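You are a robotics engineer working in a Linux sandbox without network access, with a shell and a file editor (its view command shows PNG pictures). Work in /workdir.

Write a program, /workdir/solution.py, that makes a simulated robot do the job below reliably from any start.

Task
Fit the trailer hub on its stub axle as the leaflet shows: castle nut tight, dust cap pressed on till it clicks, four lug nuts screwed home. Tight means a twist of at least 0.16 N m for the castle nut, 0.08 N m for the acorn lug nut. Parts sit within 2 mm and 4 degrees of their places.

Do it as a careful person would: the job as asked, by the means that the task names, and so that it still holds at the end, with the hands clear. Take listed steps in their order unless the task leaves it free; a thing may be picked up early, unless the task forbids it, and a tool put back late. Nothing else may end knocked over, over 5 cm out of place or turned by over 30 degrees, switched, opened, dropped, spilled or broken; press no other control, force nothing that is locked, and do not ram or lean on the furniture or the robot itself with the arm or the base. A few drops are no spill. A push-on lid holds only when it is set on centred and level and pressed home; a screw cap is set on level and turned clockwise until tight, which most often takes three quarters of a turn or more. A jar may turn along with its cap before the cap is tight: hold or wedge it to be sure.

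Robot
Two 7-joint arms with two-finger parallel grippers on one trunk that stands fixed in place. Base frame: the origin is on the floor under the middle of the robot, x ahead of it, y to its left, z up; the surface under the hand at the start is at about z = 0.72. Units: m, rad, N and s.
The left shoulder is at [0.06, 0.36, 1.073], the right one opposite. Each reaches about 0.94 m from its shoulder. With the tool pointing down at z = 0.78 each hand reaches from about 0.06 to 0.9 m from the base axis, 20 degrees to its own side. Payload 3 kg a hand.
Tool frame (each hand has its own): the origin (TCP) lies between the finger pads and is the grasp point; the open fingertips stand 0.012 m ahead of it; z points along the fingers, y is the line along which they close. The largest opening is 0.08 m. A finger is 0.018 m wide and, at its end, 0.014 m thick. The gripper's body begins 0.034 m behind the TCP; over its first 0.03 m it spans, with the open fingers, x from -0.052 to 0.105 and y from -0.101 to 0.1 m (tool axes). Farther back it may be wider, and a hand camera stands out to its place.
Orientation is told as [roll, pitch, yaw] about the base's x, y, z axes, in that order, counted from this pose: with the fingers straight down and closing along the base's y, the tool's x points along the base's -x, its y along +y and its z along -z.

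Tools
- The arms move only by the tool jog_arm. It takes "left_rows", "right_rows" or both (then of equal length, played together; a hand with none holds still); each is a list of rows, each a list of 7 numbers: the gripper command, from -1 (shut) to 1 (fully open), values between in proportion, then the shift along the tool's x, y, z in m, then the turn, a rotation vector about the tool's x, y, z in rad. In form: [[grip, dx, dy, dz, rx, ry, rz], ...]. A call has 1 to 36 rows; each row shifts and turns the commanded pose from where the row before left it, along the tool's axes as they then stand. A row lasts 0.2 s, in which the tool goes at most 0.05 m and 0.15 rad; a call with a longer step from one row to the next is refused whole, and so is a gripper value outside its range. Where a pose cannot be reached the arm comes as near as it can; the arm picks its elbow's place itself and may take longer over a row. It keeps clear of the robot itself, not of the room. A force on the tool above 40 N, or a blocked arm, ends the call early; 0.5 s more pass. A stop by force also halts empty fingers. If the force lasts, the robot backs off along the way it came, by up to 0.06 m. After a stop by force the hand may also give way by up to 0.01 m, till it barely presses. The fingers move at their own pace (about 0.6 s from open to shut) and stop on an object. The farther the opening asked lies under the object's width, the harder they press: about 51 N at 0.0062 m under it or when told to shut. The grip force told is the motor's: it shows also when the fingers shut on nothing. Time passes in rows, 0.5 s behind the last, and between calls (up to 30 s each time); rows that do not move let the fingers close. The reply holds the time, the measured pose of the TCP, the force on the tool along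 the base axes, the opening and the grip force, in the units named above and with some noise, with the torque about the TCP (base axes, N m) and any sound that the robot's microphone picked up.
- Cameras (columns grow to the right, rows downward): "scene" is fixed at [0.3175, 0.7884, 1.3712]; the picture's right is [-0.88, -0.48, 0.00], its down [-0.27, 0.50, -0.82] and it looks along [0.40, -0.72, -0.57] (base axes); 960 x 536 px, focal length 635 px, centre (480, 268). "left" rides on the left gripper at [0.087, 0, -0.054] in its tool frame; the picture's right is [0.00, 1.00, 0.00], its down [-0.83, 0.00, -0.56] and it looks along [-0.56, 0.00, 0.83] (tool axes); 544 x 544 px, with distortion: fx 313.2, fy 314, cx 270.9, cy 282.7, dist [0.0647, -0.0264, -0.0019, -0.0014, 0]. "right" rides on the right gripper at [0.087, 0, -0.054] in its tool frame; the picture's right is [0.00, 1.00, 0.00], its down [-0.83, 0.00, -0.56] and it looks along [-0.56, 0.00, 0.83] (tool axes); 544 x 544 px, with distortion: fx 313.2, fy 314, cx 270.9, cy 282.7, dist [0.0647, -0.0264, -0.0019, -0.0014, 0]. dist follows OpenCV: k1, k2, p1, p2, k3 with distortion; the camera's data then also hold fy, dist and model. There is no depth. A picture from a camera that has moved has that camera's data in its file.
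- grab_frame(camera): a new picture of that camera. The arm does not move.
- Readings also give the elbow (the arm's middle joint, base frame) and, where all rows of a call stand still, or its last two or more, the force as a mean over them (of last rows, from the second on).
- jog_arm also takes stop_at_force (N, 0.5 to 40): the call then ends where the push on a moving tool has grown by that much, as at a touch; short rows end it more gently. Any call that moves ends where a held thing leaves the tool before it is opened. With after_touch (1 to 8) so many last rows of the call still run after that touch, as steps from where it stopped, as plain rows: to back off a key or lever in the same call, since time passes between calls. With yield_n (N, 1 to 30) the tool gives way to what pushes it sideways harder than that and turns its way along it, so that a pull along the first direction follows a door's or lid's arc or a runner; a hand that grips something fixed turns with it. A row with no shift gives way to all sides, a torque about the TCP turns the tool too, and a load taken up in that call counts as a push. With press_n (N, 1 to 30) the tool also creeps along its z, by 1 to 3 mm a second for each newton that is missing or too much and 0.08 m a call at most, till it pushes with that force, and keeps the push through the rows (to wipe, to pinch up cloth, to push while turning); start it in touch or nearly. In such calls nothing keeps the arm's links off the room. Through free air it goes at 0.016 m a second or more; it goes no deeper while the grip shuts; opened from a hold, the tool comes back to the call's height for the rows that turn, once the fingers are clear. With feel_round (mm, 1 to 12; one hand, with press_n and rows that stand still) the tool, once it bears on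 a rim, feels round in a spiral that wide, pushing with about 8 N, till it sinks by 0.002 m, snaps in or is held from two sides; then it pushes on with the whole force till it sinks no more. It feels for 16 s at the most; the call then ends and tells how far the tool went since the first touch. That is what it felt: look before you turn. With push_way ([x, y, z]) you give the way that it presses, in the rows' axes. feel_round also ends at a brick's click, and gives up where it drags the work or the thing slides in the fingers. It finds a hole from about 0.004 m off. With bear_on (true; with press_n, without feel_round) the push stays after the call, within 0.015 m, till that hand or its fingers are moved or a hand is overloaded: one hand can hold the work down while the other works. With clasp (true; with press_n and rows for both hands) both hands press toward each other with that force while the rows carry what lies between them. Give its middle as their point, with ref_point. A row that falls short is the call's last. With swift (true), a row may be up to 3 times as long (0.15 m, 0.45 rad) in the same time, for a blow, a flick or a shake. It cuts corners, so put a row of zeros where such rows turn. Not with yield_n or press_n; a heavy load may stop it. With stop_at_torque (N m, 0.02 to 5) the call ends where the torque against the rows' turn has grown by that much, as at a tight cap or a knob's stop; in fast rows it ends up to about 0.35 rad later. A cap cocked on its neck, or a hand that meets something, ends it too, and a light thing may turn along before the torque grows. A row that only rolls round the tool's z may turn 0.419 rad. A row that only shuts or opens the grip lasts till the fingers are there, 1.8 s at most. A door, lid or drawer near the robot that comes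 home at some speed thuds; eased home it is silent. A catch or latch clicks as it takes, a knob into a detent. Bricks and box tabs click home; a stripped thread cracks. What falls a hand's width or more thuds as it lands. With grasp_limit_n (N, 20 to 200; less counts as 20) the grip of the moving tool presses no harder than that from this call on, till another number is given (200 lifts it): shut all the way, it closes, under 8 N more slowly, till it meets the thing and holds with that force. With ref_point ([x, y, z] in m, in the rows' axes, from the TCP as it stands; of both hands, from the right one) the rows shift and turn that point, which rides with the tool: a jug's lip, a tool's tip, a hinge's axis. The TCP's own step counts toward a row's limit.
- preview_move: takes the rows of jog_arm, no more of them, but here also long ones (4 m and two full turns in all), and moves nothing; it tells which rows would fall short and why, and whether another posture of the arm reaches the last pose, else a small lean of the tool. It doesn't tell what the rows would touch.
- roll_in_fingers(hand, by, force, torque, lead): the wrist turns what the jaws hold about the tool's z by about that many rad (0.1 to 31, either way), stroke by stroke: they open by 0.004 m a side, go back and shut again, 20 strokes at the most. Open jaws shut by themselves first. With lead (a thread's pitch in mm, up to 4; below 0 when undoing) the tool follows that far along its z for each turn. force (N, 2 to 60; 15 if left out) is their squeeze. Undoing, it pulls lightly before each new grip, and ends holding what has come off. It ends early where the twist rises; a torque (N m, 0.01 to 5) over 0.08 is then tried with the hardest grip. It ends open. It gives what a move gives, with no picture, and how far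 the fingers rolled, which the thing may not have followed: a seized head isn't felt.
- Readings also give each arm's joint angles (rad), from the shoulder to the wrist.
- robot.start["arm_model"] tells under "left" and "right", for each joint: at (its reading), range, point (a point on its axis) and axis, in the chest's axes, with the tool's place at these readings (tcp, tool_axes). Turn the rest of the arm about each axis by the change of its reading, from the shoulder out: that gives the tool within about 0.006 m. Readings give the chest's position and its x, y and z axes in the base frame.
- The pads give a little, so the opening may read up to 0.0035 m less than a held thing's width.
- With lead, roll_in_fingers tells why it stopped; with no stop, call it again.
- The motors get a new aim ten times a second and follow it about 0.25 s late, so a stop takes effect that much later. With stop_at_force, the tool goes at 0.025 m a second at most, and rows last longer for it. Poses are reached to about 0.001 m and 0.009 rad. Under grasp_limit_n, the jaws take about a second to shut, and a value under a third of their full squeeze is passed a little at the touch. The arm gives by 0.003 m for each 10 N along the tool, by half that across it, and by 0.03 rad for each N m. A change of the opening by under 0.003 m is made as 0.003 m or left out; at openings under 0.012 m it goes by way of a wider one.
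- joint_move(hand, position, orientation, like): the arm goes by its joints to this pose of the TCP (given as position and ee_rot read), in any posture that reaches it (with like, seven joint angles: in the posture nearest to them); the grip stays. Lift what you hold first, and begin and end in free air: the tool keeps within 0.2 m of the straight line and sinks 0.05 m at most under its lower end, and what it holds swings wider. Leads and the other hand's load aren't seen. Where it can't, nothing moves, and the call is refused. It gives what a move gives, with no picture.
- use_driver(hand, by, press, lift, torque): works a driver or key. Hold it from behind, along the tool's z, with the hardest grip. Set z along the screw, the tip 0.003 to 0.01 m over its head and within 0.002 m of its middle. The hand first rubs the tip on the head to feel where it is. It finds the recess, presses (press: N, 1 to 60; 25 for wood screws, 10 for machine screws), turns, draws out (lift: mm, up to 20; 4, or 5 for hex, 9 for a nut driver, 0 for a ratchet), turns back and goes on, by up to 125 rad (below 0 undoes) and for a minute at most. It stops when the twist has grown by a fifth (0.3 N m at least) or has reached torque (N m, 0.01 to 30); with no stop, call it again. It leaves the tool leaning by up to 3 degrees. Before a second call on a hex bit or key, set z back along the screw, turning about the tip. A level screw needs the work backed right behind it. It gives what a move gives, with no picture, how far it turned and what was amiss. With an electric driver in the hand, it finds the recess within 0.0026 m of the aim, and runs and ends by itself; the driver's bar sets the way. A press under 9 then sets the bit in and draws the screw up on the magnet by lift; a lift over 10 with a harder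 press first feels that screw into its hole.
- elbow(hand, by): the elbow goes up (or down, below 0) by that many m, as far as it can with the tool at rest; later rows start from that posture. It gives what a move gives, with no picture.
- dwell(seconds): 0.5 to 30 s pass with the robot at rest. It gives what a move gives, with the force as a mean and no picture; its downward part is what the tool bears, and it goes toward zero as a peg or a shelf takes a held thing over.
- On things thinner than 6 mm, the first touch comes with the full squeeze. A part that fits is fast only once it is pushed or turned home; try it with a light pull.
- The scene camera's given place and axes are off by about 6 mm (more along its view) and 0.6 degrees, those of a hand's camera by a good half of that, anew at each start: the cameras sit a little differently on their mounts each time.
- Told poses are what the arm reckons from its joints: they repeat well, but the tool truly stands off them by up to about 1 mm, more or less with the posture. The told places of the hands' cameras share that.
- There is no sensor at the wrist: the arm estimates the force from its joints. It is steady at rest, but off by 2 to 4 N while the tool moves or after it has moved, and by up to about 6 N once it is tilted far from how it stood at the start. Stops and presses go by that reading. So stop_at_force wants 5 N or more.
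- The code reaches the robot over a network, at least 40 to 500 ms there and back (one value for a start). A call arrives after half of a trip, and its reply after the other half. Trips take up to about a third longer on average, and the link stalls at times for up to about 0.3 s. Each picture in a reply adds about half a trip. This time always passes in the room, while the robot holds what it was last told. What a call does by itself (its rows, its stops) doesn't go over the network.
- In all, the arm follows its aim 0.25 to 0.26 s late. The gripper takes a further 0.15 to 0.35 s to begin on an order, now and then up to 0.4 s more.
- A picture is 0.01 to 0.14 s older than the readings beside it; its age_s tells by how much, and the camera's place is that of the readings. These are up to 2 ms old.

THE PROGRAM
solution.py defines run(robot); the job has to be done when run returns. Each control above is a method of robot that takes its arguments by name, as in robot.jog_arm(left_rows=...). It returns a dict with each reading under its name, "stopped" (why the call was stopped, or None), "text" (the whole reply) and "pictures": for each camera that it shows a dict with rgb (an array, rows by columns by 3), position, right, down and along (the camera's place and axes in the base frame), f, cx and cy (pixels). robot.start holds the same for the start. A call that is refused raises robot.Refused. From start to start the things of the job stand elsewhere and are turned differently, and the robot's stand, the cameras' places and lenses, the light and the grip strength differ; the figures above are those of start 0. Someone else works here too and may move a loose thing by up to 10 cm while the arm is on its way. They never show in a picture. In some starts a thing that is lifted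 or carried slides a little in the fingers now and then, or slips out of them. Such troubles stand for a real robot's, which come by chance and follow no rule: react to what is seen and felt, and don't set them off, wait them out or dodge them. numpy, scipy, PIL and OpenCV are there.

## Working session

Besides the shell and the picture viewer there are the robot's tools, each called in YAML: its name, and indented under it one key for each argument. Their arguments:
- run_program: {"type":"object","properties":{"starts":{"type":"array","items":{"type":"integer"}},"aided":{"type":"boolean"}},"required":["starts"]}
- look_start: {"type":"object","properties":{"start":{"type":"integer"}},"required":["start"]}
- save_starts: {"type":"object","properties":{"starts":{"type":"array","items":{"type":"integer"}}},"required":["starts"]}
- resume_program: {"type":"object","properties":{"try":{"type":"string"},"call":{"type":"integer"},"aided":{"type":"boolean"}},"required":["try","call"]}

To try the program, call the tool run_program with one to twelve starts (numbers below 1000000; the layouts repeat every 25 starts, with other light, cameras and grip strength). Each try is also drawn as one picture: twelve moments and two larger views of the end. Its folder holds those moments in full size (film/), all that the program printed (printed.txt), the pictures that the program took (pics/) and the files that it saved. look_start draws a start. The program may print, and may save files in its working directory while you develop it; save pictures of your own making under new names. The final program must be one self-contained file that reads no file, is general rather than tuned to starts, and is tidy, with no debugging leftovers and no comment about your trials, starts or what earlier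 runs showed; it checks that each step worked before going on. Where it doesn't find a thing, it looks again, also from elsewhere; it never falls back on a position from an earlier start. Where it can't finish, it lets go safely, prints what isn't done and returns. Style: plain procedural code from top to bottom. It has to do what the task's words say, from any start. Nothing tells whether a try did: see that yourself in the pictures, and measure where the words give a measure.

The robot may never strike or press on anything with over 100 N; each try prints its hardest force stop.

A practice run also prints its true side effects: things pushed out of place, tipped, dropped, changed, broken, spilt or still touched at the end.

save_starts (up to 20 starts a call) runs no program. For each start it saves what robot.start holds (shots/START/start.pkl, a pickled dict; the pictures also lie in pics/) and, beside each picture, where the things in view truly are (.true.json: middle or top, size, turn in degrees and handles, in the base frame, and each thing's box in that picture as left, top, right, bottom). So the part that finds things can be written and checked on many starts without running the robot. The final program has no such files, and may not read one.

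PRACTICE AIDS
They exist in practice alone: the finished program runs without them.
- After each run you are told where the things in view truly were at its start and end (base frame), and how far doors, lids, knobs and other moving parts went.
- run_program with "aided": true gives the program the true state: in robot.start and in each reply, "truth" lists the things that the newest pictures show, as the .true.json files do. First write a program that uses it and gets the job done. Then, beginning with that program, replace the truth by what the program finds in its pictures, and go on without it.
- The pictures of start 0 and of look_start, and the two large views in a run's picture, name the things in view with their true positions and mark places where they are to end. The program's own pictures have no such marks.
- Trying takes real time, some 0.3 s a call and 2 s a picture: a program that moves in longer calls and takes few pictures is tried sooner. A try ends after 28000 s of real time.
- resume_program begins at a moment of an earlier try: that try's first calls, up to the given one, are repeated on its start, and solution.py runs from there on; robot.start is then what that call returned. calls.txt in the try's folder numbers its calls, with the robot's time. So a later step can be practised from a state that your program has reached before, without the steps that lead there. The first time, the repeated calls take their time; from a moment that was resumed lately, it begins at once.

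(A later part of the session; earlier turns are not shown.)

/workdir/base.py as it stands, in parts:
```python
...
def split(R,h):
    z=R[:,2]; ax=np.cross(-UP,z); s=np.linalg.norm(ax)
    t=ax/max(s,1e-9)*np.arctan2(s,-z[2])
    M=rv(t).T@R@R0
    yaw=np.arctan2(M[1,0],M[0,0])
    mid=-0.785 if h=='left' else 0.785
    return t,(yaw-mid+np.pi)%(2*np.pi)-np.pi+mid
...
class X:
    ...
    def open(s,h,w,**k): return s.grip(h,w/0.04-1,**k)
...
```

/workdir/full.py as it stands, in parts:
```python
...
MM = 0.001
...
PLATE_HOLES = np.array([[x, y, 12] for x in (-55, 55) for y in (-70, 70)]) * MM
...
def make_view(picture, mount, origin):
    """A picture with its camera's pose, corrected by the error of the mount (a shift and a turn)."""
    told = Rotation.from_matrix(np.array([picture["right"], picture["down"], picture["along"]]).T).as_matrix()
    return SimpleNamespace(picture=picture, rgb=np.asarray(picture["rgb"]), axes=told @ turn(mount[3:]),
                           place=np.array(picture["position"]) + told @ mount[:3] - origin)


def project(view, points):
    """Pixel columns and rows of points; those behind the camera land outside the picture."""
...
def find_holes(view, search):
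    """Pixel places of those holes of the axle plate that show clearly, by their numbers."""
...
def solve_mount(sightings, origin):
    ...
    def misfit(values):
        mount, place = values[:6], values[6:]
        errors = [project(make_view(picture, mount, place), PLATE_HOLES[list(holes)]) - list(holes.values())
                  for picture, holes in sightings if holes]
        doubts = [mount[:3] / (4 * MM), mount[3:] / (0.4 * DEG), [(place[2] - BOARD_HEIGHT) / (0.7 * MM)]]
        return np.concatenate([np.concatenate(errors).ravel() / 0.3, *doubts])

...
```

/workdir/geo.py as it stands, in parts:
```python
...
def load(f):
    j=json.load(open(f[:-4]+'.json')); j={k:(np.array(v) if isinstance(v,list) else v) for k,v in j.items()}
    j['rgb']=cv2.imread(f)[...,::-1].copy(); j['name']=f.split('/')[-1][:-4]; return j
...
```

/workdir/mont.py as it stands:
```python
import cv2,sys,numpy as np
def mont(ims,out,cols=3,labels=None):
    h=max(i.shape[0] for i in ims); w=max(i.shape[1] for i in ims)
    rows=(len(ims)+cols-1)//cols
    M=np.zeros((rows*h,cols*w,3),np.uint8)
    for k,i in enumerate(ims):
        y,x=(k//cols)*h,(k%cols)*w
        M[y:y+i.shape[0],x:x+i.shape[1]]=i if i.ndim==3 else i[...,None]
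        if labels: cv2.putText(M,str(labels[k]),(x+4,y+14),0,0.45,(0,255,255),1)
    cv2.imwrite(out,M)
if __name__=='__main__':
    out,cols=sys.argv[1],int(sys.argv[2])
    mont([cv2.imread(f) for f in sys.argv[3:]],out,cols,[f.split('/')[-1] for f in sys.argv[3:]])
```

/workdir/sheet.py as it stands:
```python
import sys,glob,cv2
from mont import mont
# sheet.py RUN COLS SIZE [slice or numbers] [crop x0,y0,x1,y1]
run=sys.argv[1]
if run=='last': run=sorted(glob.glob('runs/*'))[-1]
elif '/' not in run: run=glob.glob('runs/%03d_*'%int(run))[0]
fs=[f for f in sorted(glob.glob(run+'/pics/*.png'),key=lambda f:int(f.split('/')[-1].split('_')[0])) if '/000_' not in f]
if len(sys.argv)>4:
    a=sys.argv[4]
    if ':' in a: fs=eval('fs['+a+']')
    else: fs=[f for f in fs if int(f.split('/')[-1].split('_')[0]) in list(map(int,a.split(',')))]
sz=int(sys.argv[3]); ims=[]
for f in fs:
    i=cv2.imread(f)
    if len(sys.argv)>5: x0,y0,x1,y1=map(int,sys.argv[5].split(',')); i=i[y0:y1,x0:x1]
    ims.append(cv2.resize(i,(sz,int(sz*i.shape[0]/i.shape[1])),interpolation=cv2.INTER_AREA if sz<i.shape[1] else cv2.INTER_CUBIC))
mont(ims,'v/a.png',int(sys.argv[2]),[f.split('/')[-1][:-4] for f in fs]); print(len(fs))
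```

run_program:
  starts: [1,2,3,4,8,10,13,15,18,19,21,22]
  aided: true

```text
start 1: the program ran to its end; ended at 242 s after 171 calls; force stops 0; side effects: none; picture: runs/014_start1/film.png
truly, at the start (base frame, m): grease seal middle [0.66, 0.185, 0.743], turned -90.0 degrees; taper bearing middle [0.66, 0.265, 0.747], turned -90.0 degrees; taper bearing middle [0.66, -0.145, 0.747], turned -90.0 degrees; alloy trailer hub middle [0.855, 0.219, 0.77], turned 17.0 degrees; spindle washer middle [0.66, -0.225, 0.741], turned -90.0 degrees; castle nut middle [0.578, -0.348, 0.734], turned -49.0 degrees; dust cap middle [0.785, -0.283, 0.75], turned -105.0 degrees; acorn lug nut middle [0.56, 0.018, 0.73], turned -164.0 degrees; acorn lug nut middle [0.609, -0.21, 0.742], turned -30.0 degrees; acorn lug nut middle [0.592, -0.121, 0.742], turned 0.0 degrees; acorn lug nut middle [0.898, -0.229, 0.742], turned 91.0 degrees
truly, at the end (base frame, m): taper bearing middle [0.66, -0.145, 0.747], turned -90.0 degrees; spindle washer middle [0.66, -0.225, 0.741], turned -90.0 degrees; castle nut middle [0.578, -0.348, 0.734], turned -49.0 degrees; dust cap middle [0.785, -0.283, 0.75], turned -105.0 degrees; acorn lug nut middle [0.56, 0.018, 0.73], turned -164.0 degrees; acorn lug nut middle [0.609, -0.21, 0.742], turned -30.0 degrees; acorn lug nut middle [0.592, -0.121, 0.742], turned 0.0 degrees; acorn lug nut middle [0.898, -0.229, 0.742], turned 91.0 degrees; stub axle middle [0.765, 0.02, 0.795], turned -90.0 degrees; trailer hub board middle [0.755, 0.02, 0.734], turned -90.0 degrees
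20 29 cal right True [-0.0013  0.0017  0.0042  0.003  -0.0015  0.0005] [ 0.3149  0.7685 -2.4754] [-7.  0.  0.]
52 77 cal left True [ 0.0024  0.0009 -0.0069 -0.0026  0.0032  0.0049] [-0.0607  1.4814 -0.7452] [-7.  0.  0.]
70 99 leaflet [(array([ 0.289, -0.095,  0.121]), -86.0)]
171 241 real 198.75611758232117 cpu 3.626829749

start 2: the program ran to its end; ended at 237 s after 171 calls; force stops 0; side effects: none; picture: runs/014_start2/film.png
truly, at the start (base frame, m): grease seal middle [0.66, 0.235, 0.743], turned -90.0 degrees; taper bearing middle [0.66, 0.315, 0.747], turned -90.0 degrees; taper bearing middle [0.66, -0.095, 0.747], turned -90.0 degrees; alloy trailer hub middle [0.853, 0.265, 0.77], turned -12.0 degrees; spindle washer middle [0.66, -0.175, 0.741], turned -90.0 degrees; castle nut middle [0.579, -0.071, 0.737], turned -167.0 degrees; dust cap middle [0.738, -0.241, 0.75], turned 178.0 degrees; acorn lug nut middle [0.574, 0.174, 0.733], turned -130.0 degrees; acorn lug nut middle [0.655, 0.106, 0.742], turned -85.0 degrees; acorn lug nut middle [0.615, -0.229, 0.742], turned -71.0 degrees; acorn lug nut middle [0.758, -0.31, 0.731], turned -116.0 degrees; stub axle middle [0.765, 0.07, 0.795], turned -90.0 degrees; trailer hub board middle [0.755, 0.07, 0.734], turned -90.0 degrees
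truly, at the end (base frame, m): grease seal middle [0.66, 0.235, 0.743], turned -90.0 degrees; taper bearing middle [0.66, 0.315, 0.747], turned -90.0 degrees; taper bearing middle [0.66, -0.095, 0.747], turned -90.0 degrees; alloy trailer hub middle [0.853, 0.265, 0.77], turned -12.0 degrees; spindle washer middle [0.66, -0.175, 0.741], turned -90.0 degrees; castle nut middle [0.579, -0.071, 0.737], turned -167.0 degrees; dust cap middle [0.738, -0.241, 0.75], turned 178.0 degrees; acorn lug nut middle [0.574, 0.174, 0.733], turned -130.0 degrees; acorn lug nut middle [0.655, 0.106, 0.742], turned -85.0 degrees; acorn lug nut middle [0.68, -0.242, 0.742], turned -68.0 degrees; acorn lug nut middle [0.758, -0.31, 0.731], turned -116.0 degrees; stub axle middle [0.765, 0.07, 0.795], turned -90.0 degrees; trailer hub board middle [0.755, 0.07, 0.734], turned -90.0 degrees
20 31 cal right True [ 0.0004  0.0022 -0.0023  0.002   0.006   0.0009] [-1.346   1.8446 -2.2887] [-7. -2.  0.]
52 77 cal left True [ 0.0004  0.001   0.0026  0.0033 -0.0048 -0.0022] [-0.4742  0.2961 -0.57  ] [-7. -2.  0.]
70 98 leaflet [(array([ 0.311, -0.013,  0.121]), -96.0)]
153 213 MOVED acorn lug nut [0.615, -0.229, 0.742] [0.68, -0.242, 0.742]
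171 236 real 190.32561016082764 cpu 3.590033919

start 3: the program ran to its end; ended at 217 s after 171 calls; force stops 0; side effects: none; picture: runs/014_start3/film.png
truly, at the start (base frame, m): grease seal middle [0.71, 0.285, 0.743], turned -90.0 degrees; taper bearing middle [0.71, 0.365, 0.747], turned -90.0 degrees; taper bearing middle [0.71, -0.045, 0.747], turned -90.0 degrees; alloy trailer hub middle [0.82, 0.289, 0.77], turned -51.0 degrees; spindle washer middle [0.71, -0.125, 0.741], turned -90.0 degrees; castle nut middle [0.641, 0.038, 0.739], turned -123.0 degrees; dust cap middle [0.624, -0.208, 0.747], turned 4.0 degrees; acorn lug nut middle [0.694, 0.111, 0.742], turned 12.0 degrees; acorn lug nut middle [0.907, -0.123, 0.742], turned -75.0 degrees; acorn lug nut middle [0.653, -0.031, 0.742], turned -113.0 degrees; acorn lug nut middle [0.77, -0.23, 0.742], turned 106.0 degrees; stub axle middle [0.815, 0.12, 0.795], turned -90.0 degrees
truly, at the end (base frame, m): grease seal middle [0.71, 0.285, 0.743], turned -90.0 degrees; taper bearing middle [0.71, 0.365, 0.747], turned -90.0 degrees; taper bearing middle [0.71, -0.045, 0.747], turned -90.0 degrees; alloy trailer hub middle [0.82, 0.289, 0.77], turned -51.0 degrees; spindle washer middle [0.71, -0.125, 0.741], turned -90.0 degrees; castle nut middle [0.641, 0.038, 0.739], turned -123.0 degrees; dust cap middle [0.624, -0.208, 0.747], turned 4.0 degrees; acorn lug nut middle [0.694, 0.111, 0.742], turned 12.0 degrees; acorn lug nut middle [0.907, -0.123, 0.742], turned -75.0 degrees; acorn lug nut middle [0.653, -0.031, 0.742], turned -113.0 degrees; acorn lug nut middle [0.77, -0.23, 0.742], turned 106.0 degrees; stub axle middle [0.815, 0.12, 0.795], turned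 -90.0 degrees; trailer hub board middle [0.805, 0.12, 0.734], turned -90.0 degrees; trailer hub leaflet middle [1.107, 0.061, 0.853], turned -93.0 degrees
20 27 cal right True [ 0.0022  0.0016 -0.0009 -0.0015  0.0031  0.0012] [ 0.0933 -1.3036 -1.0771] [-9.  0.  0.]
52 69 cal left True [ 0.0009  0.0035  0.0092  0.0017 -0.0056  0.0048] [-0.245  -0.6943 -0.1607] [-9.  0.  0.]
70 87 leaflet [(array([ 0.292, -0.059,  0.121]), -93.0)]
171 216 real 187.10771584510803 cpu 3.70326055

start 4: the program ran to its end; ended at 199 s after 175 calls; force stops 0; side effects: none; picture: runs/014_start4/film.png
truly, at the start (base frame, m): grease seal middle [0.66, 0.385, 0.743], turned -90.0 degrees; taper bearing middle [0.66, 0.465, 0.747], turned -90.0 degrees; taper bearing middle [0.66, 0.055, 0.747], turned -90.0 degrees; alloy trailer hub middle [0.786, 0.487, 0.77], turned 35.0 degrees; spindle washer middle [0.66, -0.025, 0.741], turned -90.0 degrees; castle nut middle [0.852, -0.059, 0.739], turned 83.0 degrees; dust cap middle [0.574, 0.189, 0.747], turned 51.0 degrees; acorn lug nut middle [0.576, -0.155, 0.731], turned 71.0 degrees; acorn lug nut middle [0.812, 0.1, 0.742], turned 11.0 degrees; acorn lug nut middle [0.706, -0.07, 0.742], turned -101.0 degrees; acorn lug nut middle [0.663, 0.263, 0.742], turned -66.0 degrees
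truly, at the end (base frame, m): grease seal middle [0.66, 0.385, 0.743], turned -90.0 degrees; taper bearing middle [0.66, 0.465, 0.747], turned -90.0 degrees; taper bearing middle [0.66, 0.055, 0.747], turned -90.0 degrees; alloy trailer hub middle [0.786, 0.487, 0.77], turned 35.0 degrees; spindle washer middle [0.66, -0.025, 0.741], turned -90.0 degrees; castle nut middle [0.852, -0.059, 0.739], turned 83.0 degrees; dust cap middle [0.574, 0.189, 0.747], turned 51.0 degrees; acorn lug nut middle [0.576, -0.155, 0.731], turned 71.0 degrees; acorn lug nut middle [0.812, 0.1, 0.742], turned 11.0 degrees; acorn lug nut middle [0.706, -0.07, 0.742], turned -101.0 degrees; acorn lug nut middle [0.663, 0.263, 0.742], turned -66.0 degrees; stub axle middle [0.765, 0.22, 0.795], turned -90.0 degrees; trailer hub board middle [0.755, 0.22, 0.734], turned -90.0 degrees
20 22 cal right True [-0.0015 -0.0005 -0.0021 -0.0027 -0.0031  0.0054] [ 0.59    0.1637 -1.5298] [-7.  0.  0.]
52 58 cal left True [ 0.0004 -0.0013 -0.001  -0.003   0.0014 -0.0003] [ 0.1628 -0.1816 -1.4329] [-7.  0.  0.]
70 75 leaflet [(array([0.298, 0.036, 0.121]), -85.0)]
175 199 real 176.1191282272339 cpu 3.689505697

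start 8: the program ran to its end; ended at 178 s after 171 calls; force stops 0; side effects: none; picture: runs/014_start8/film.png
truly, at the start (base frame, m): grease seal middle [0.66, 0.335, 0.743], turned -90.0 degrees; taper bearing middle [0.66, 0.415, 0.747], turned -90.0 degrees; taper bearing middle [0.66, 0.005, 0.747], turned -90.0 degrees; alloy trailer hub middle [0.787, 0.446, 0.77], turned 103.0 degrees; spindle washer middle [0.66, -0.075, 0.741], turned -90.0 degrees; castle nut middle [0.895, -0.11, 0.739], turned -85.0 degrees; dust cap middle [0.622, 0.142, 0.75], turned -8.0 degrees; acorn lug nut middle [0.69, -0.212, 0.73], turned -129.0 degrees; acorn lug nut middle [0.845, -0.223, 0.73], turned -74.0 degrees; acorn lug nut middle [0.611, -0.046, 0.742], turned -136.0 degrees; acorn lug nut middle [0.871, 0.282, 0.742], turned 151.0 degrees; stub axle middle [0.765, 0.17, 0.795], turned -90.0 degrees
truly, at the end (base frame, m): grease seal middle [0.66, 0.335, 0.743], turned -90.0 degrees; taper bearing middle [0.66, 0.415, 0.747], turned -90.0 degrees; taper bearing middle [0.66, 0.005, 0.747], turned -90.0 degrees; alloy trailer hub middle [0.787, 0.446, 0.77], turned 103.0 degrees; spindle washer middle [0.66, -0.075, 0.741], turned -90.0 degrees; castle nut middle [0.895, -0.11, 0.739], turned -85.0 degrees; acorn lug nut middle [0.69, -0.212, 0.73], turned -129.0 degrees; acorn lug nut middle [0.845, -0.223, 0.73], turned -74.0 degrees; acorn lug nut middle [0.611, -0.046, 0.742], turned -136.0 degrees; acorn lug nut middle [0.871, 0.282, 0.742], turned 151.0 degrees; trailer hub leaflet middle [1.07, 0.094, 0.853], turned -84.0 degrees; stub axle middle [0.765, 0.17, 0.795], turned -90.0 degrees; trailer hub board middle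 [0.755, 0.17, 0.734], turned -90.0 degrees
20 21 cal right True [ 0.0011  0.0019 -0.0031  0.0006  0.0011  0.0001] [ 0.6325  0.8611 -2.7323] [-3. -6.  0.]
52 56 cal left True [-0.0014 -0.0034  0.0059  0.0006  0.0026  0.0032] [ 0.2193  0.2327 -0.0256] [-3. -6.  0.]
70 73 leaflet [(array([ 0.305, -0.076,  0.121]), -84.0)]
171 178 real 158.18544673919678 cpu 3.573780579

start 10: the program ran to its end; ended at 239 s after 175 calls; force stops 0; side effects: none; picture: runs/014_start10/film.png
truly, at the start (base frame, m): grease seal middle [0.66, 0.235, 0.743], turned -90.0 degrees; taper bearing middle [0.66, 0.315, 0.747], turned -90.0 degrees; taper bearing middle [0.66, -0.095, 0.747], turned -90.0 degrees; alloy trailer hub middle [0.832, 0.347, 0.77], turned -23.0 degrees; spindle washer middle [0.66, -0.175, 0.741], turned -90.0 degrees; castle nut middle [0.723, -0.138, 0.739], turned -100.0 degrees; dust cap middle [0.616, -0.313, 0.745], turned -46.0 degrees; acorn lug nut middle [0.804, 0.246, 0.742], turned -42.0 degrees; acorn lug nut middle [0.643, -0.004, 0.742], turned 80.0 degrees; acorn lug nut middle [0.894, -0.135, 0.742], turned -77.0 degrees; acorn lug nut middle [0.823, -0.074, 0.742], turned 28.0 degrees; stub axle middle [0.765, 0.07, 0.795], turned -90.0 degrees; trailer hub board middle [0.755, 0.07, 0.734], turned -90.0 degrees
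truly, at the end (base frame, m): grease seal middle [0.66, 0.235, 0.743], turned -90.0 degrees; taper bearing middle [0.66, 0.315, 0.747], turned -90.0 degrees; taper bearing middle [0.66, -0.095, 0.747], turned -90.0 degrees; alloy trailer hub middle [0.832, 0.347, 0.77], turned -23.0 degrees; spindle washer middle [0.66, -0.175, 0.741], turned -90.0 degrees; castle nut middle [0.723, -0.138, 0.739], turned -100.0 degrees; dust cap middle [0.616, -0.313, 0.745], turned -46.0 degrees; acorn lug nut middle [0.752, 0.282, 0.742], turned -51.0 degrees; acorn lug nut middle [0.643, -0.004, 0.742], turned 80.0 degrees; acorn lug nut middle [0.894, -0.135, 0.742], turned -77.0 degrees; acorn lug nut middle [0.823, -0.074, 0.742], turned 28.0 degrees; stub axle middle [0.765, 0.07, 0.795], turned -90.0 degrees; trailer hub board middle [0.755, 0.07, 0.734], turned -90.0 degrees
20 27 cal right True [-0.0002  0.0025 -0.0018  0.     -0.0045 -0.0013] [-0.6007  0.3091 -2.4529] [-7.  2.  0.]
52 69 cal left True [-0.0045  0.0011 -0.0028 -0.0042  0.0082  0.0016] [-0.2464  0.412  -0.7851] [-7.  2.  0.]
70 88 leaflet [(array([ 0.287, -0.058,  0.121]), -94.0)]
97 120 MOVED acorn lug nut [0.804, 0.246, 0.742] [0.752, 0.282, 0.742]
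175 238 real 200.44871616363525 cpu 3.63612659

start 13: the program ran to its end; ended at 185 s after 171 calls; force stops 0; side effects: none; picture: runs/014_start13/film.png
truly, at the start (base frame, m): grease seal middle [0.66, 0.285, 0.743], turned -90.0 degrees; taper bearing middle [0.66, 0.365, 0.747], turned -90.0 degrees; taper bearing middle [0.66, -0.045, 0.747], turned -90.0 degrees; alloy trailer hub middle [0.776, 0.379, 0.77], turned 113.0 degrees; spindle washer middle [0.66, -0.125, 0.741], turned -90.0 degrees; castle nut middle [0.695, -0.257, 0.734], turned -30.0 degrees; dust cap middle [0.786, -0.134, 0.75], turned -73.0 degrees; acorn lug nut middle [0.871, 0.071, 0.742], turned 107.0 degrees; acorn lug nut middle [0.613, 0.137, 0.742], turned -166.0 degrees; acorn lug nut middle [0.799, -0.259, 0.731], turned -64.0 degrees; acorn lug nut middle [0.568, -0.251, 0.73], turned 25.0 degrees
truly, at the end (base frame, m): grease seal middle [0.66, 0.285, 0.743], turned -90.0 degrees; taper bearing middle [0.66, 0.365, 0.747], turned -90.0 degrees; taper bearing middle [0.66, -0.045, 0.747], turned -90.0 degrees; spindle washer middle [0.66, -0.125, 0.741], turned -90.0 degrees; castle nut middle [0.695, -0.257, 0.734], turned -30.0 degrees; dust cap middle [0.786, -0.134, 0.75], turned -73.0 degrees; acorn lug nut middle [0.871, 0.071, 0.742], turned 107.0 degrees; acorn lug nut middle [0.613, 0.137, 0.742], turned -166.0 degrees; acorn lug nut middle [0.799, -0.259, 0.731], turned -64.0 degrees; acorn lug nut middle [0.568, -0.251, 0.73], turned 25.0 degrees; stub axle middle [0.765, 0.12, 0.795], turned -90.0 degrees; trailer hub board middle [0.755, 0.12, 0.734], turned -90.0 degrees
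20 22 cal right True [ 0.0004  0.0012  0.0047 -0.0001  0.0018  0.0005] [-0.2035 -0.5346 -2.5932] [ 1. -4.  0.]
52 59 cal left True [-0.0004 -0.0026 -0.0065  0.0024  0.0049 -0.0005] [ 0.8281  0.3228 -0.8593] [ 1. -4.  0.]
70 75 leaflet [(array([0.298, 0.07 , 0.121]), -93.0)]
171 184 real 162.8089497089386 cpu 3.61105886

start 15: the program ran to its end; ended at 214 s after 171 calls; force stops 0; side effects: none; picture: runs/014_start15/film.png
truly, at the start (base frame, m): grease seal middle [0.66, 0.285, 0.743], turned -90.0 degrees; taper bearing middle [0.66, 0.365, 0.747], turned -90.0 degrees; taper bearing middle [0.66, -0.045, 0.747], turned -90.0 degrees; alloy trailer hub middle [0.854, 0.33, 0.77], turned -11.0 degrees; spindle washer middle [0.66, -0.125, 0.741], turned -90.0 degrees; castle nut middle [0.609, -0.263, 0.733], turned 103.0 degrees; dust cap middle [0.627, 0.095, 0.75], turned 13.0 degrees; acorn lug nut middle [0.621, 0.172, 0.742], turned -90.0 degrees; acorn lug nut middle [0.768, -0.159, 0.742], turned 88.0 degrees; acorn lug nut middle [0.592, -0.137, 0.742], turned 136.0 degrees; acorn lug nut middle [0.622, -0.212, 0.742], turned 7.0 degrees; stub axle middle [0.765, 0.12, 0.795], turned -90.0 degrees; trailer hub board middle [0.755, 0.12, 0.734], turned -90.0 degrees
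truly, at the end (base frame, m): grease seal middle [0.66, 0.285, 0.743], turned -90.0 degrees; taper bearing middle [0.66, 0.365, 0.747], turned -90.0 degrees; taper bearing middle [0.66, -0.045, 0.747], turned -90.0 degrees; alloy trailer hub middle [0.854, 0.33, 0.77], turned -11.0 degrees; spindle washer middle [0.66, -0.125, 0.741], turned -90.0 degrees; castle nut middle [0.609, -0.263, 0.733], turned 103.0 degrees; dust cap middle [0.627, 0.095, 0.75], turned 13.0 degrees; acorn lug nut middle [0.621, 0.172, 0.742], turned -90.0 degrees; acorn lug nut middle [0.768, -0.159, 0.742], turned 88.0 degrees; acorn lug nut middle [0.592, -0.137, 0.742], turned 136.0 degrees; acorn lug nut middle [0.622, -0.212, 0.742], turned 7.0 degrees; stub axle middle [0.765, 0.12, 0.795], turned -90.0 degrees; trailer hub board middle [0.755, 0.12, 0.734], turned -90.0 degrees
20 26 cal right True [-0.0041  0.0013  0.0054 -0.0048 -0.0005  0.0047] [ 0.2259  0.5138 -2.0515] [-7.  0.  0.]
52 68 cal left True [-0.0015  0.0009  0.0074 -0.0016  0.002   0.0043] [-0.606  -0.5073 -0.9552] [-7.  0.  0.]
70 87 leaflet [(array([ 0.307, -0.097,  0.121]), -87.0)]
171 213 real 179.93607354164124 cpu 3.696278058

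start 18: the program ran to its end; ended at 303 s after 175 calls; force stops 0; side effects: none; picture: runs/014_start18/film.png
truly, at the start (base frame, m): grease seal middle [0.66, 0.185, 0.743], turned -90.0 degrees; taper bearing middle [0.66, 0.265, 0.747], turned -90.0 degrees; taper bearing middle [0.66, -0.145, 0.747], turned -90.0 degrees; alloy trailer hub middle [0.786, 0.266, 0.77], turned 14.0 degrees; spindle washer middle [0.66, -0.225, 0.741], turned -90.0 degrees; castle nut middle [0.723, -0.326, 0.739], turned -135.0 degrees; dust cap middle [0.577, -0.202, 0.748], turned -12.0 degrees; acorn lug nut middle [0.897, -0.158, 0.742], turned 60.0 degrees; acorn lug nut middle [0.627, 0.062, 0.742], turned 41.0 degrees; acorn lug nut middle [0.874, -0.089, 0.742], turned -132.0 degrees; acorn lug nut middle [0.595, -0.008, 0.742], turned -175.0 degrees; stub axle middle [0.765, 0.02, 0.795], turned -90.0 degrees; trailer hub board middle [0.755, 0.02, 0.734], turned -90.0 degrees
truly, at the end (base frame, m): taper bearing middle [0.66, -0.145, 0.747], turned -90.0 degrees; alloy trailer hub middle [0.786, 0.266, 0.77], turned 14.0 degrees; spindle washer middle [0.66, -0.225, 0.741], turned -90.0 degrees; castle nut middle [0.723, -0.326, 0.739], turned -135.0 degrees; dust cap middle [0.577, -0.202, 0.748], turned -12.0 degrees; acorn lug nut middle [0.627, 0.062, 0.742], turned 41.0 degrees; trailer hub board middle [0.755, 0.02, 0.734], turned -90.0 degrees
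20 31 cal right True [ 0.0028  0.0027 -0.003   0.     -0.0021  0.0036] [-0.6202  0.7012 -1.5487] [-7.  0.  0.]
52 88 cal left True [-0.0044 -0.0003  0.0037  0.0024 -0.0059 -0.0003] [ 0.6797 -0.0504  0.4397] [-7.  0.  0.]
70 114 leaflet [(array([ 0.3  , -0.003,  0.121]), -84.0)]
175 301 real 226.72495889663696 cpu 3.58917932

start 19: the program ran to its end; ended at 210 s after 175 calls; force stops 0; side effects: none; picture: runs/014_start19/film.png
truly, at the start (base frame, m): grease seal middle [0.66, 0.285, 0.743], turned -90.0 degrees; taper bearing middle [0.66, 0.365, 0.747], turned -90.0 degrees; taper bearing middle [0.66, -0.045, 0.747], turned -90.0 degrees; alloy trailer hub middle [0.782, 0.305, 0.77], turned -4.0 degrees; spindle washer middle [0.66, -0.125, 0.741], turned -90.0 degrees; castle nut middle [0.575, -0.065, 0.735], turned -69.0 degrees; dust cap middle [0.835, -0.254, 0.747], turned 42.0 degrees; acorn lug nut middle [0.818, -0.086, 0.742], turned -172.0 degrees; acorn lug nut middle [0.602, 0.095, 0.742], turned 112.0 degrees; acorn lug nut middle [0.588, -0.183, 0.742], turned 1.0 degrees; acorn lug nut middle [0.754, -0.259, 0.731], turned 125.0 degrees; stub axle middle [0.765, 0.12, 0.795], turned -90.0 degrees
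truly, at the end (base frame, m): grease seal middle [0.66, 0.285, 0.743], turned -90.0 degrees; taper bearing middle [0.66, 0.365, 0.747], turned -90.0 degrees; taper bearing middle [0.66, -0.045, 0.747], turned -90.0 degrees; alloy trailer hub middle [0.782, 0.305, 0.77], turned -4.0 degrees; spindle washer middle [0.66, -0.125, 0.741], turned -90.0 degrees; castle nut middle [0.575, -0.065, 0.735], turned -69.0 degrees; dust cap middle [0.835, -0.254, 0.747], turned 42.0 degrees; acorn lug nut middle [0.818, -0.086, 0.742], turned -172.0 degrees; acorn lug nut middle [0.602, 0.095, 0.742], turned 112.0 degrees; acorn lug nut middle [0.588, -0.183, 0.742], turned 1.0 degrees; acorn lug nut middle [0.754, -0.259, 0.731], turned 125.0 degrees; stub axle middle [0.765, 0.12, 0.795], turned -90.0 degrees; trailer hub board middle [0.755, 0.12, 0.734], turned -90.0 degrees
20 21 cal right True [-0.0043  0.0011 -0.0009 -0.0029  0.0066  0.0053] [-0.1082 -0.7644 -2.4412] [-7. -8.  0.]
52 59 cal left True [-0.0001 -0.0009 -0.0002  0.0002  0.0071  0.0042] [ 0.3446 -0.5628 -0.9263] [-7. -8.  0.]
70 76 leaflet [(array([ 0.312, -0.043,  0.121]), -97.0)]
175 210 real 176.95312762260437 cpu 3.629064758

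start 21: the program ran to its end; ended at 242 s after 171 calls; force stops 0; side effects: none; picture: runs/014_start21/film.png
truly, at the start (base frame, m): grease seal middle [0.66, 0.285, 0.743], turned -90.0 degrees; taper bearing middle [0.66, 0.365, 0.747], turned -90.0 degrees; taper bearing middle [0.66, -0.045, 0.747], turned -90.0 degrees; alloy trailer hub middle [0.764, 0.364, 0.77], turned -90.0 degrees; spindle washer middle [0.66, -0.125, 0.741], turned -90.0 degrees; castle nut middle [0.677, -0.263, 0.727], turned 79.0 degrees; dust cap middle [0.75, -0.216, 0.75], turned -24.0 degrees; acorn lug nut middle [0.894, 0.208, 0.742], turned 157.0 degrees; acorn lug nut middle [0.596, -0.259, 0.734], turned -157.0 degrees; acorn lug nut middle [0.609, 0.058, 0.742], turned -59.0 degrees; acorn lug nut middle [0.823, -0.219, 0.742], turned -61.0 degrees; stub axle middle [0.765, 0.12, 0.795], turned -90.0 degrees; trailer hub board middle [0.755, 0.12, 0.734], turned -90.0 degrees
truly, at the end (base frame, m): taper bearing middle [0.66, 0.365, 0.747], turned -90.0 degrees; taper bearing middle [0.66, -0.045, 0.747], turned -90.0 degrees; alloy trailer hub middle [0.764, 0.364, 0.77], turned -90.0 degrees; spindle washer middle [0.66, -0.125, 0.741], turned -90.0 degrees; castle nut middle [0.677, -0.263, 0.727], turned 79.0 degrees; dust cap middle [0.75, -0.216, 0.75], turned -24.0 degrees; acorn lug nut middle [0.894, 0.208, 0.742], turned 157.0 degrees; acorn lug nut middle [0.596, -0.259, 0.734], turned -157.0 degrees; acorn lug nut middle [0.823, -0.219, 0.742], turned -61.0 degrees; stub axle middle [0.765, 0.12, 0.795], turned -90.0 degrees; trailer hub board middle [0.755, 0.12, 0.734], turned -90.0 degrees
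20 30 cal right True [ 0.0007 -0.0004  0.001   0.0033 -0.0026 -0.0005] [ 0.392  -1.2485 -2.3128] [-3.  0.  0.]
52 77 cal left True [-0.0021  0.0027  0.0013  0.0015 -0.0025  0.0011] [ 0.3168 -1.2153  0.3722] [-3.  0.  0.]
70 99 leaflet [(array([0.315, 0.055, 0.121]), -79.0)]
171 241 real 192.53762674331665 cpu 3.588418869

start 22: the program ran to its end; ended at 287 s after 179 calls; force stops 0; side effects: none; picture: runs/014_start22/film.png
truly, at the start (base frame, m): grease seal middle [0.71, 0.335, 0.743], turned -90.0 degrees; taper bearing middle [0.71, 0.415, 0.747], turned -90.0 degrees; taper bearing middle [0.71, 0.005, 0.747], turned -90.0 degrees; alloy trailer hub middle [0.688, 0.51, 0.77], turned -8.0 degrees; spindle washer middle [0.71, -0.075, 0.741], turned -90.0 degrees; castle nut middle [0.863, -0.113, 0.739], turned 40.0 degrees; dust cap middle [0.648, -0.126, 0.75], turned 91.0 degrees; acorn lug nut middle [0.761, -0.071, 0.742], turned -23.0 degrees; acorn lug nut middle [0.749, -0.212, 0.731], turned 110.0 degrees; acorn lug nut middle [0.667, -0.061, 0.742], turned 103.0 degrees; acorn lug nut middle [0.817, -0.058, 0.742], turned -76.0 degrees
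truly, at the end (base frame, m): grease seal middle [0.71, 0.335, 0.743], turned -90.0 degrees; taper bearing middle [0.71, 0.415, 0.747], turned -90.0 degrees; taper bearing middle [0.71, 0.005, 0.747], turned -90.0 degrees; alloy trailer hub middle [0.688, 0.51, 0.77], turned -8.0 degrees; spindle washer middle [0.71, -0.075, 0.741], turned -90.0 degrees; dust cap middle [0.648, -0.126, 0.75], turned 91.0 degrees; acorn lug nut middle [0.761, -0.071, 0.742], turned -23.0 degrees; acorn lug nut middle [0.749, -0.212, 0.731], turned 110.0 degrees; acorn lug nut middle [0.667, -0.061, 0.742], turned 103.0 degrees; stub axle middle [0.815, 0.17, 0.795], turned -90.0 degrees; trailer hub board middle [0.805, 0.17, 0.734], turned -90.0 degrees
20 29 cal right True [ 0.0004  0.0013 -0.0053 -0.0011 -0.0014 -0.0025] [-1.0111 -0.045  -2.3514] [-13.  -2.   0.]
52 80 cal left True [ 0.0021  0.0042  0.008  -0.0027 -0.0019  0.0019] [-0.2358  0.0852 -0.1751] [-13.  -2.   0.]
70 102 leaflet [(array([0.315, 0.052, 0.121]), -89.0)]
179 286 real 223.96026754379272 cpu 3.70434831
```

```bash
cd /workdir; cat > t6.py <<'E'
from full import *
import full
from geo import load
import glob,pickle
np.set_printoptions(precision=2,suppress=True,linewidth=200)
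for run in sorted(glob.glob('runs/014_*')):
    D=pickle.load(open(run+'/data.pkl','rb')); fs=sorted(glob.glob(run+'/pics/*.png'),key=lambda f:int(f.split('/')[-1].split('_')[0])); out=run[5:]
    for hand in ('left','right'):
        d=[d for d in D['data'] if d['hand']==hand][0]
        pics=[load(f) for f in fs if hand in f and '/000_' not in f]
        for n in (6,len(pics)):
            S=[(p,find_holes(make_view(p,d['mount'],d['origin']),3*MM)) for p in pics[:n]]; S=[s for s in S if s[1]]
            def mis(v,free):
                H=PLATE_HOLES*[v[9] if free else 1,v[10] if free else 1,1]
                e=[project(make_view(p,v[:6],v[6:9]),H[list(h)])-list(h.values()) for p,h in S]
                return np.r_[np.concatenate(e).ravel()/0.3,v[:3]/0.005,v[3:6]/0.007]
            for free in ((0,) if n==6 else (0,1)):
                f=least_squares(mis,np.r_[d['mount'],d['origin'],1,1],args=(free,),loss='soft_l1',f_scale=2,x_scale=MM)
                out+=f" |{hand[0]}{sum(len(h) for _,h in S)} {(f.x[6:9]-D['At'])*1000}"+(f" {f.x[9:]*[55,70]}" if free else '')
    print(out)
E
python t6.py; python sheet.py runs/014_start13 6 320 '0:24'
```

```text
014_start1 |l22 [-0.05  1.47 -0.94] |l57 [-0.13  1.62 -0.17] |l57 [-0.12  1.59 -0.31] [55.02 70.11] |r22 [ 0.35  0.77 -2.87] |r38 [ 0.44  0.67 -3.15] |r38 [ 0.47  0.71 -3.15] [55.08 70.09]
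014_start10 |l22 [-0.24  0.41 -0.96] |l64 [-0.07  0.44 -1.24] |l64 [-0.1   0.44 -1.2 ] [54.94 70.02] |r21 [-0.56  0.3  -2.67] |r42 [-0.63  0.25 -2.71] |r42 [-0.65  0.25 -2.64] [54.95 70.02]
014_start13 |l22 [ 0.84  0.32 -1.06] |l64 [ 0.73  0.24 -1.31] |l64 [ 0.75  0.25 -1.37] [55.05 70.05] |r21 [-0.14 -0.52 -2.88] |r33 [-0.16 -0.57 -2.7 ] |r33 [-0.16 -0.59 -2.69] [54.97 69.97]
014_start15 |l22 [-0.6  -0.52 -1.15] |l65 [-0.58 -0.5  -1.13] |l65 [-0.62 -0.5  -1.1 ] [54.94 69.94] |r21 [ 0.28  0.53 -2.29] |r31 [ 0.35  0.53 -2.41] |r31 [ 0.35  0.54 -2.41] [55.02 70.03]
014_start18 |l22 [ 0.67 -0.04  0.55] |l58 [ 0.64 -0.05  0.64] |l58 [ 0.66 -0.08  0.58] [55.06 70.05] |r21 [-0.59  0.71 -1.9 ] |r44 [-0.51  0.71 -2.08] |r44 [-0.53  0.67 -1.92] [54.96 69.96]
014_start19 |l22 [ 0.35 -0.57 -1.2 ] |l63 [ 0.21 -0.56 -0.33] |l63 [ 0.26 -0.56 -0.42] [55.09 69.98] |r21 [-0.05 -0.76 -2.69] |r31 [-0.07 -0.76 -2.52] |r31 [-0.08 -0.8  -2.54] [54.95 69.91]
014_start2 |l22 [-0.47  0.29 -0.72] |l63 [-0.39  0.25 -1.15] |l63 [-0.41  0.25 -1.12] [54.96 69.95] |r22 [-1.32  1.84 -2.5 ] |r37 [-1.31  1.96 -2.29] |r37 [-1.38  1.89 -2.34] [54.78 69.81]
014_start21 |l22 [ 0.31 -1.21  0.48] |l62 [ 0.24 -1.24  0.26] |l62 [ 0.24 -1.24  0.26] [55.01 70.07] |r21 [ 0.44 -1.23 -2.55] |r32 [ 0.42 -1.24 -2.48] |r32 [ 0.43 -1.23 -2.49] [55.04 70.03]
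014_start22 |l22 [-0.23  0.08 -0.21] |l51 [-0.16 -0.02 -0.46] |l51 [-0.17 -0.01 -0.42] [54.99 70.04] |r22 [-0.91  0.01 -2.73] |r37 [-1.03 -0.03 -2.27] |r37 [-1.05 -0.05 -2.23] [54.97 69.93]
014_start3 |l21 [-0.24 -0.69 -0.21] |l64 [-0.26 -0.64 -0.49] |l64 [-0.26 -0.64 -0.47] [54.99 70.01] |r22 [ 0.16 -1.27 -1.35] |r36 [ 0.19 -1.31 -1.49] |r36 [ 0.23 -1.28 -1.58] [55.05 70.06]
014_start4 |l23 [ 0.18 -0.18 -1.63] |l67 [-0.02 -0.23 -0.67] |l67 [ 0.01 -0.23 -0.72] [55.08 69.98] |r22 [ 0.69  0.21 -1.9 ] |r33 [ 0.65  0.14 -1.86] |r33 [ 0.74  0.21 -2.09] [55.16 70.16]
014_start8 |l22 [ 0.22  0.23 -0.05] |l65 [ 0.15  0.04 -0.24] |l65 [ 0.13  0.05 -0.16] [54.93 70.01] |r22 [ 0.73  0.91 -3.12] |r30 [ 0.67  0.9  -2.96] |r30 [ 0.65  0.87 -2.89] [54.93 69.96]
24
```

View /workdir/v/a.png

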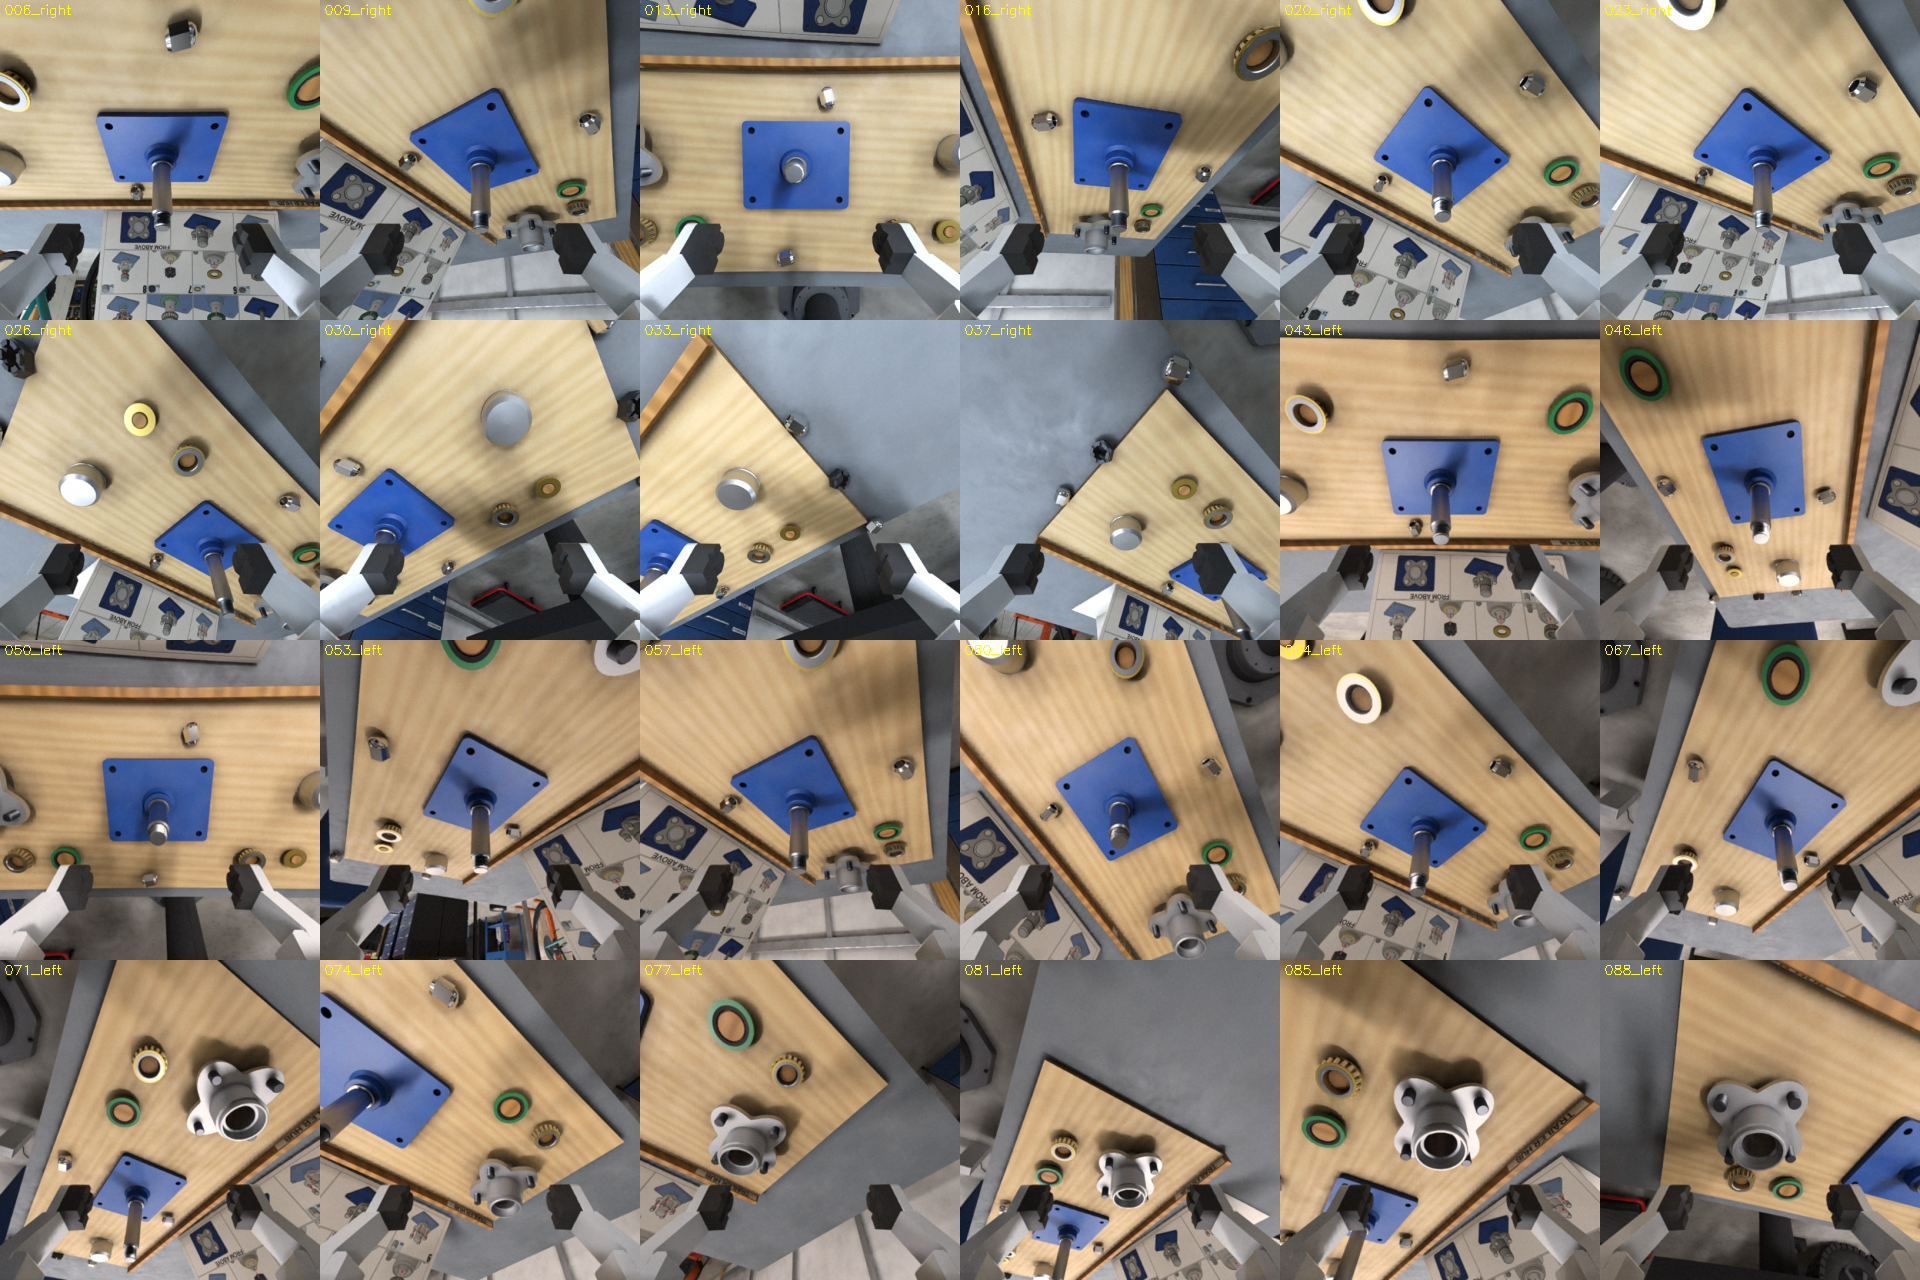

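```bash
cd /workdir; sed -i 's|(place\[2\] - BOARD_HEIGHT) / (0.7 \* MM)|(place[2] - BOARD_HEIGHT) / (2 * MM)|' src/d_camera.py; cat src/*.py > full.py; cat > ds.py <<'E'
import pickle,glob,cv2,numpy as np
import full
from full import *
np.set_printoptions(precision=2,suppress=True,linewidth=200)
def runs(pat='014_*'): return sorted(glob.glob('runs/'+pat),key=lambda r:int(r.split('start')[1]))
def dataset(run):
    D=pickle.load(open(run+'/data.pkl','rb')); survey=[]; close={}
    for d in D['data']:
        pic=dict(d['pic'],rgb=cv2.imdecode(d['jpg'],1)); v=make_view(pic,d['mount'],d['origin']); v.tool=d['tool']; v.hand=d['hand']; v.truth=d['truth']
        if d['tag']=='survey': survey.append(v)
        else: close.setdefault(id(d['t']),(d['t'],np.array(d['t']['centre'])-D['At'],[]))[2].append(v)
    return D['At'],survey,list(close.values())
def crop(v,c,rr,size=300,gamma=0.8):
    uv=project(v,c); px=rr*313/np.linalg.norm(v.place-c); k=size/(2*px)
    M=np.array([[k,0,size/2-k*uv[0]],[0,k,size/2-k*uv[1]]]); im=cv2.warpAffine(v.rgb,M,(size,size),flags=cv2.INTER_CUBIC)
    return (255*(im/255.)**gamma).astype(np.uint8)[...,::-1].copy(),M
E
cat > t7.py <<'E'
from ds import *
from mont import mont
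ims=[]
for run in runs()[2:4]:
    At,S,C=dataset(run); seen=set()
    for t,c,V in C:
        key=t['name']+str(t['tilt']>170)
        if key in seen or 'seal' in key or 'washer' in key: continue
        seen.add(key)
        for v in V: ims.append(crop(v,c,0.072 if 'hub' in key else max(t['size'])*0.75,320)[0])
mont(ims,'v/a.png',6)
E
python t7.py
```

```text
(no output)
```

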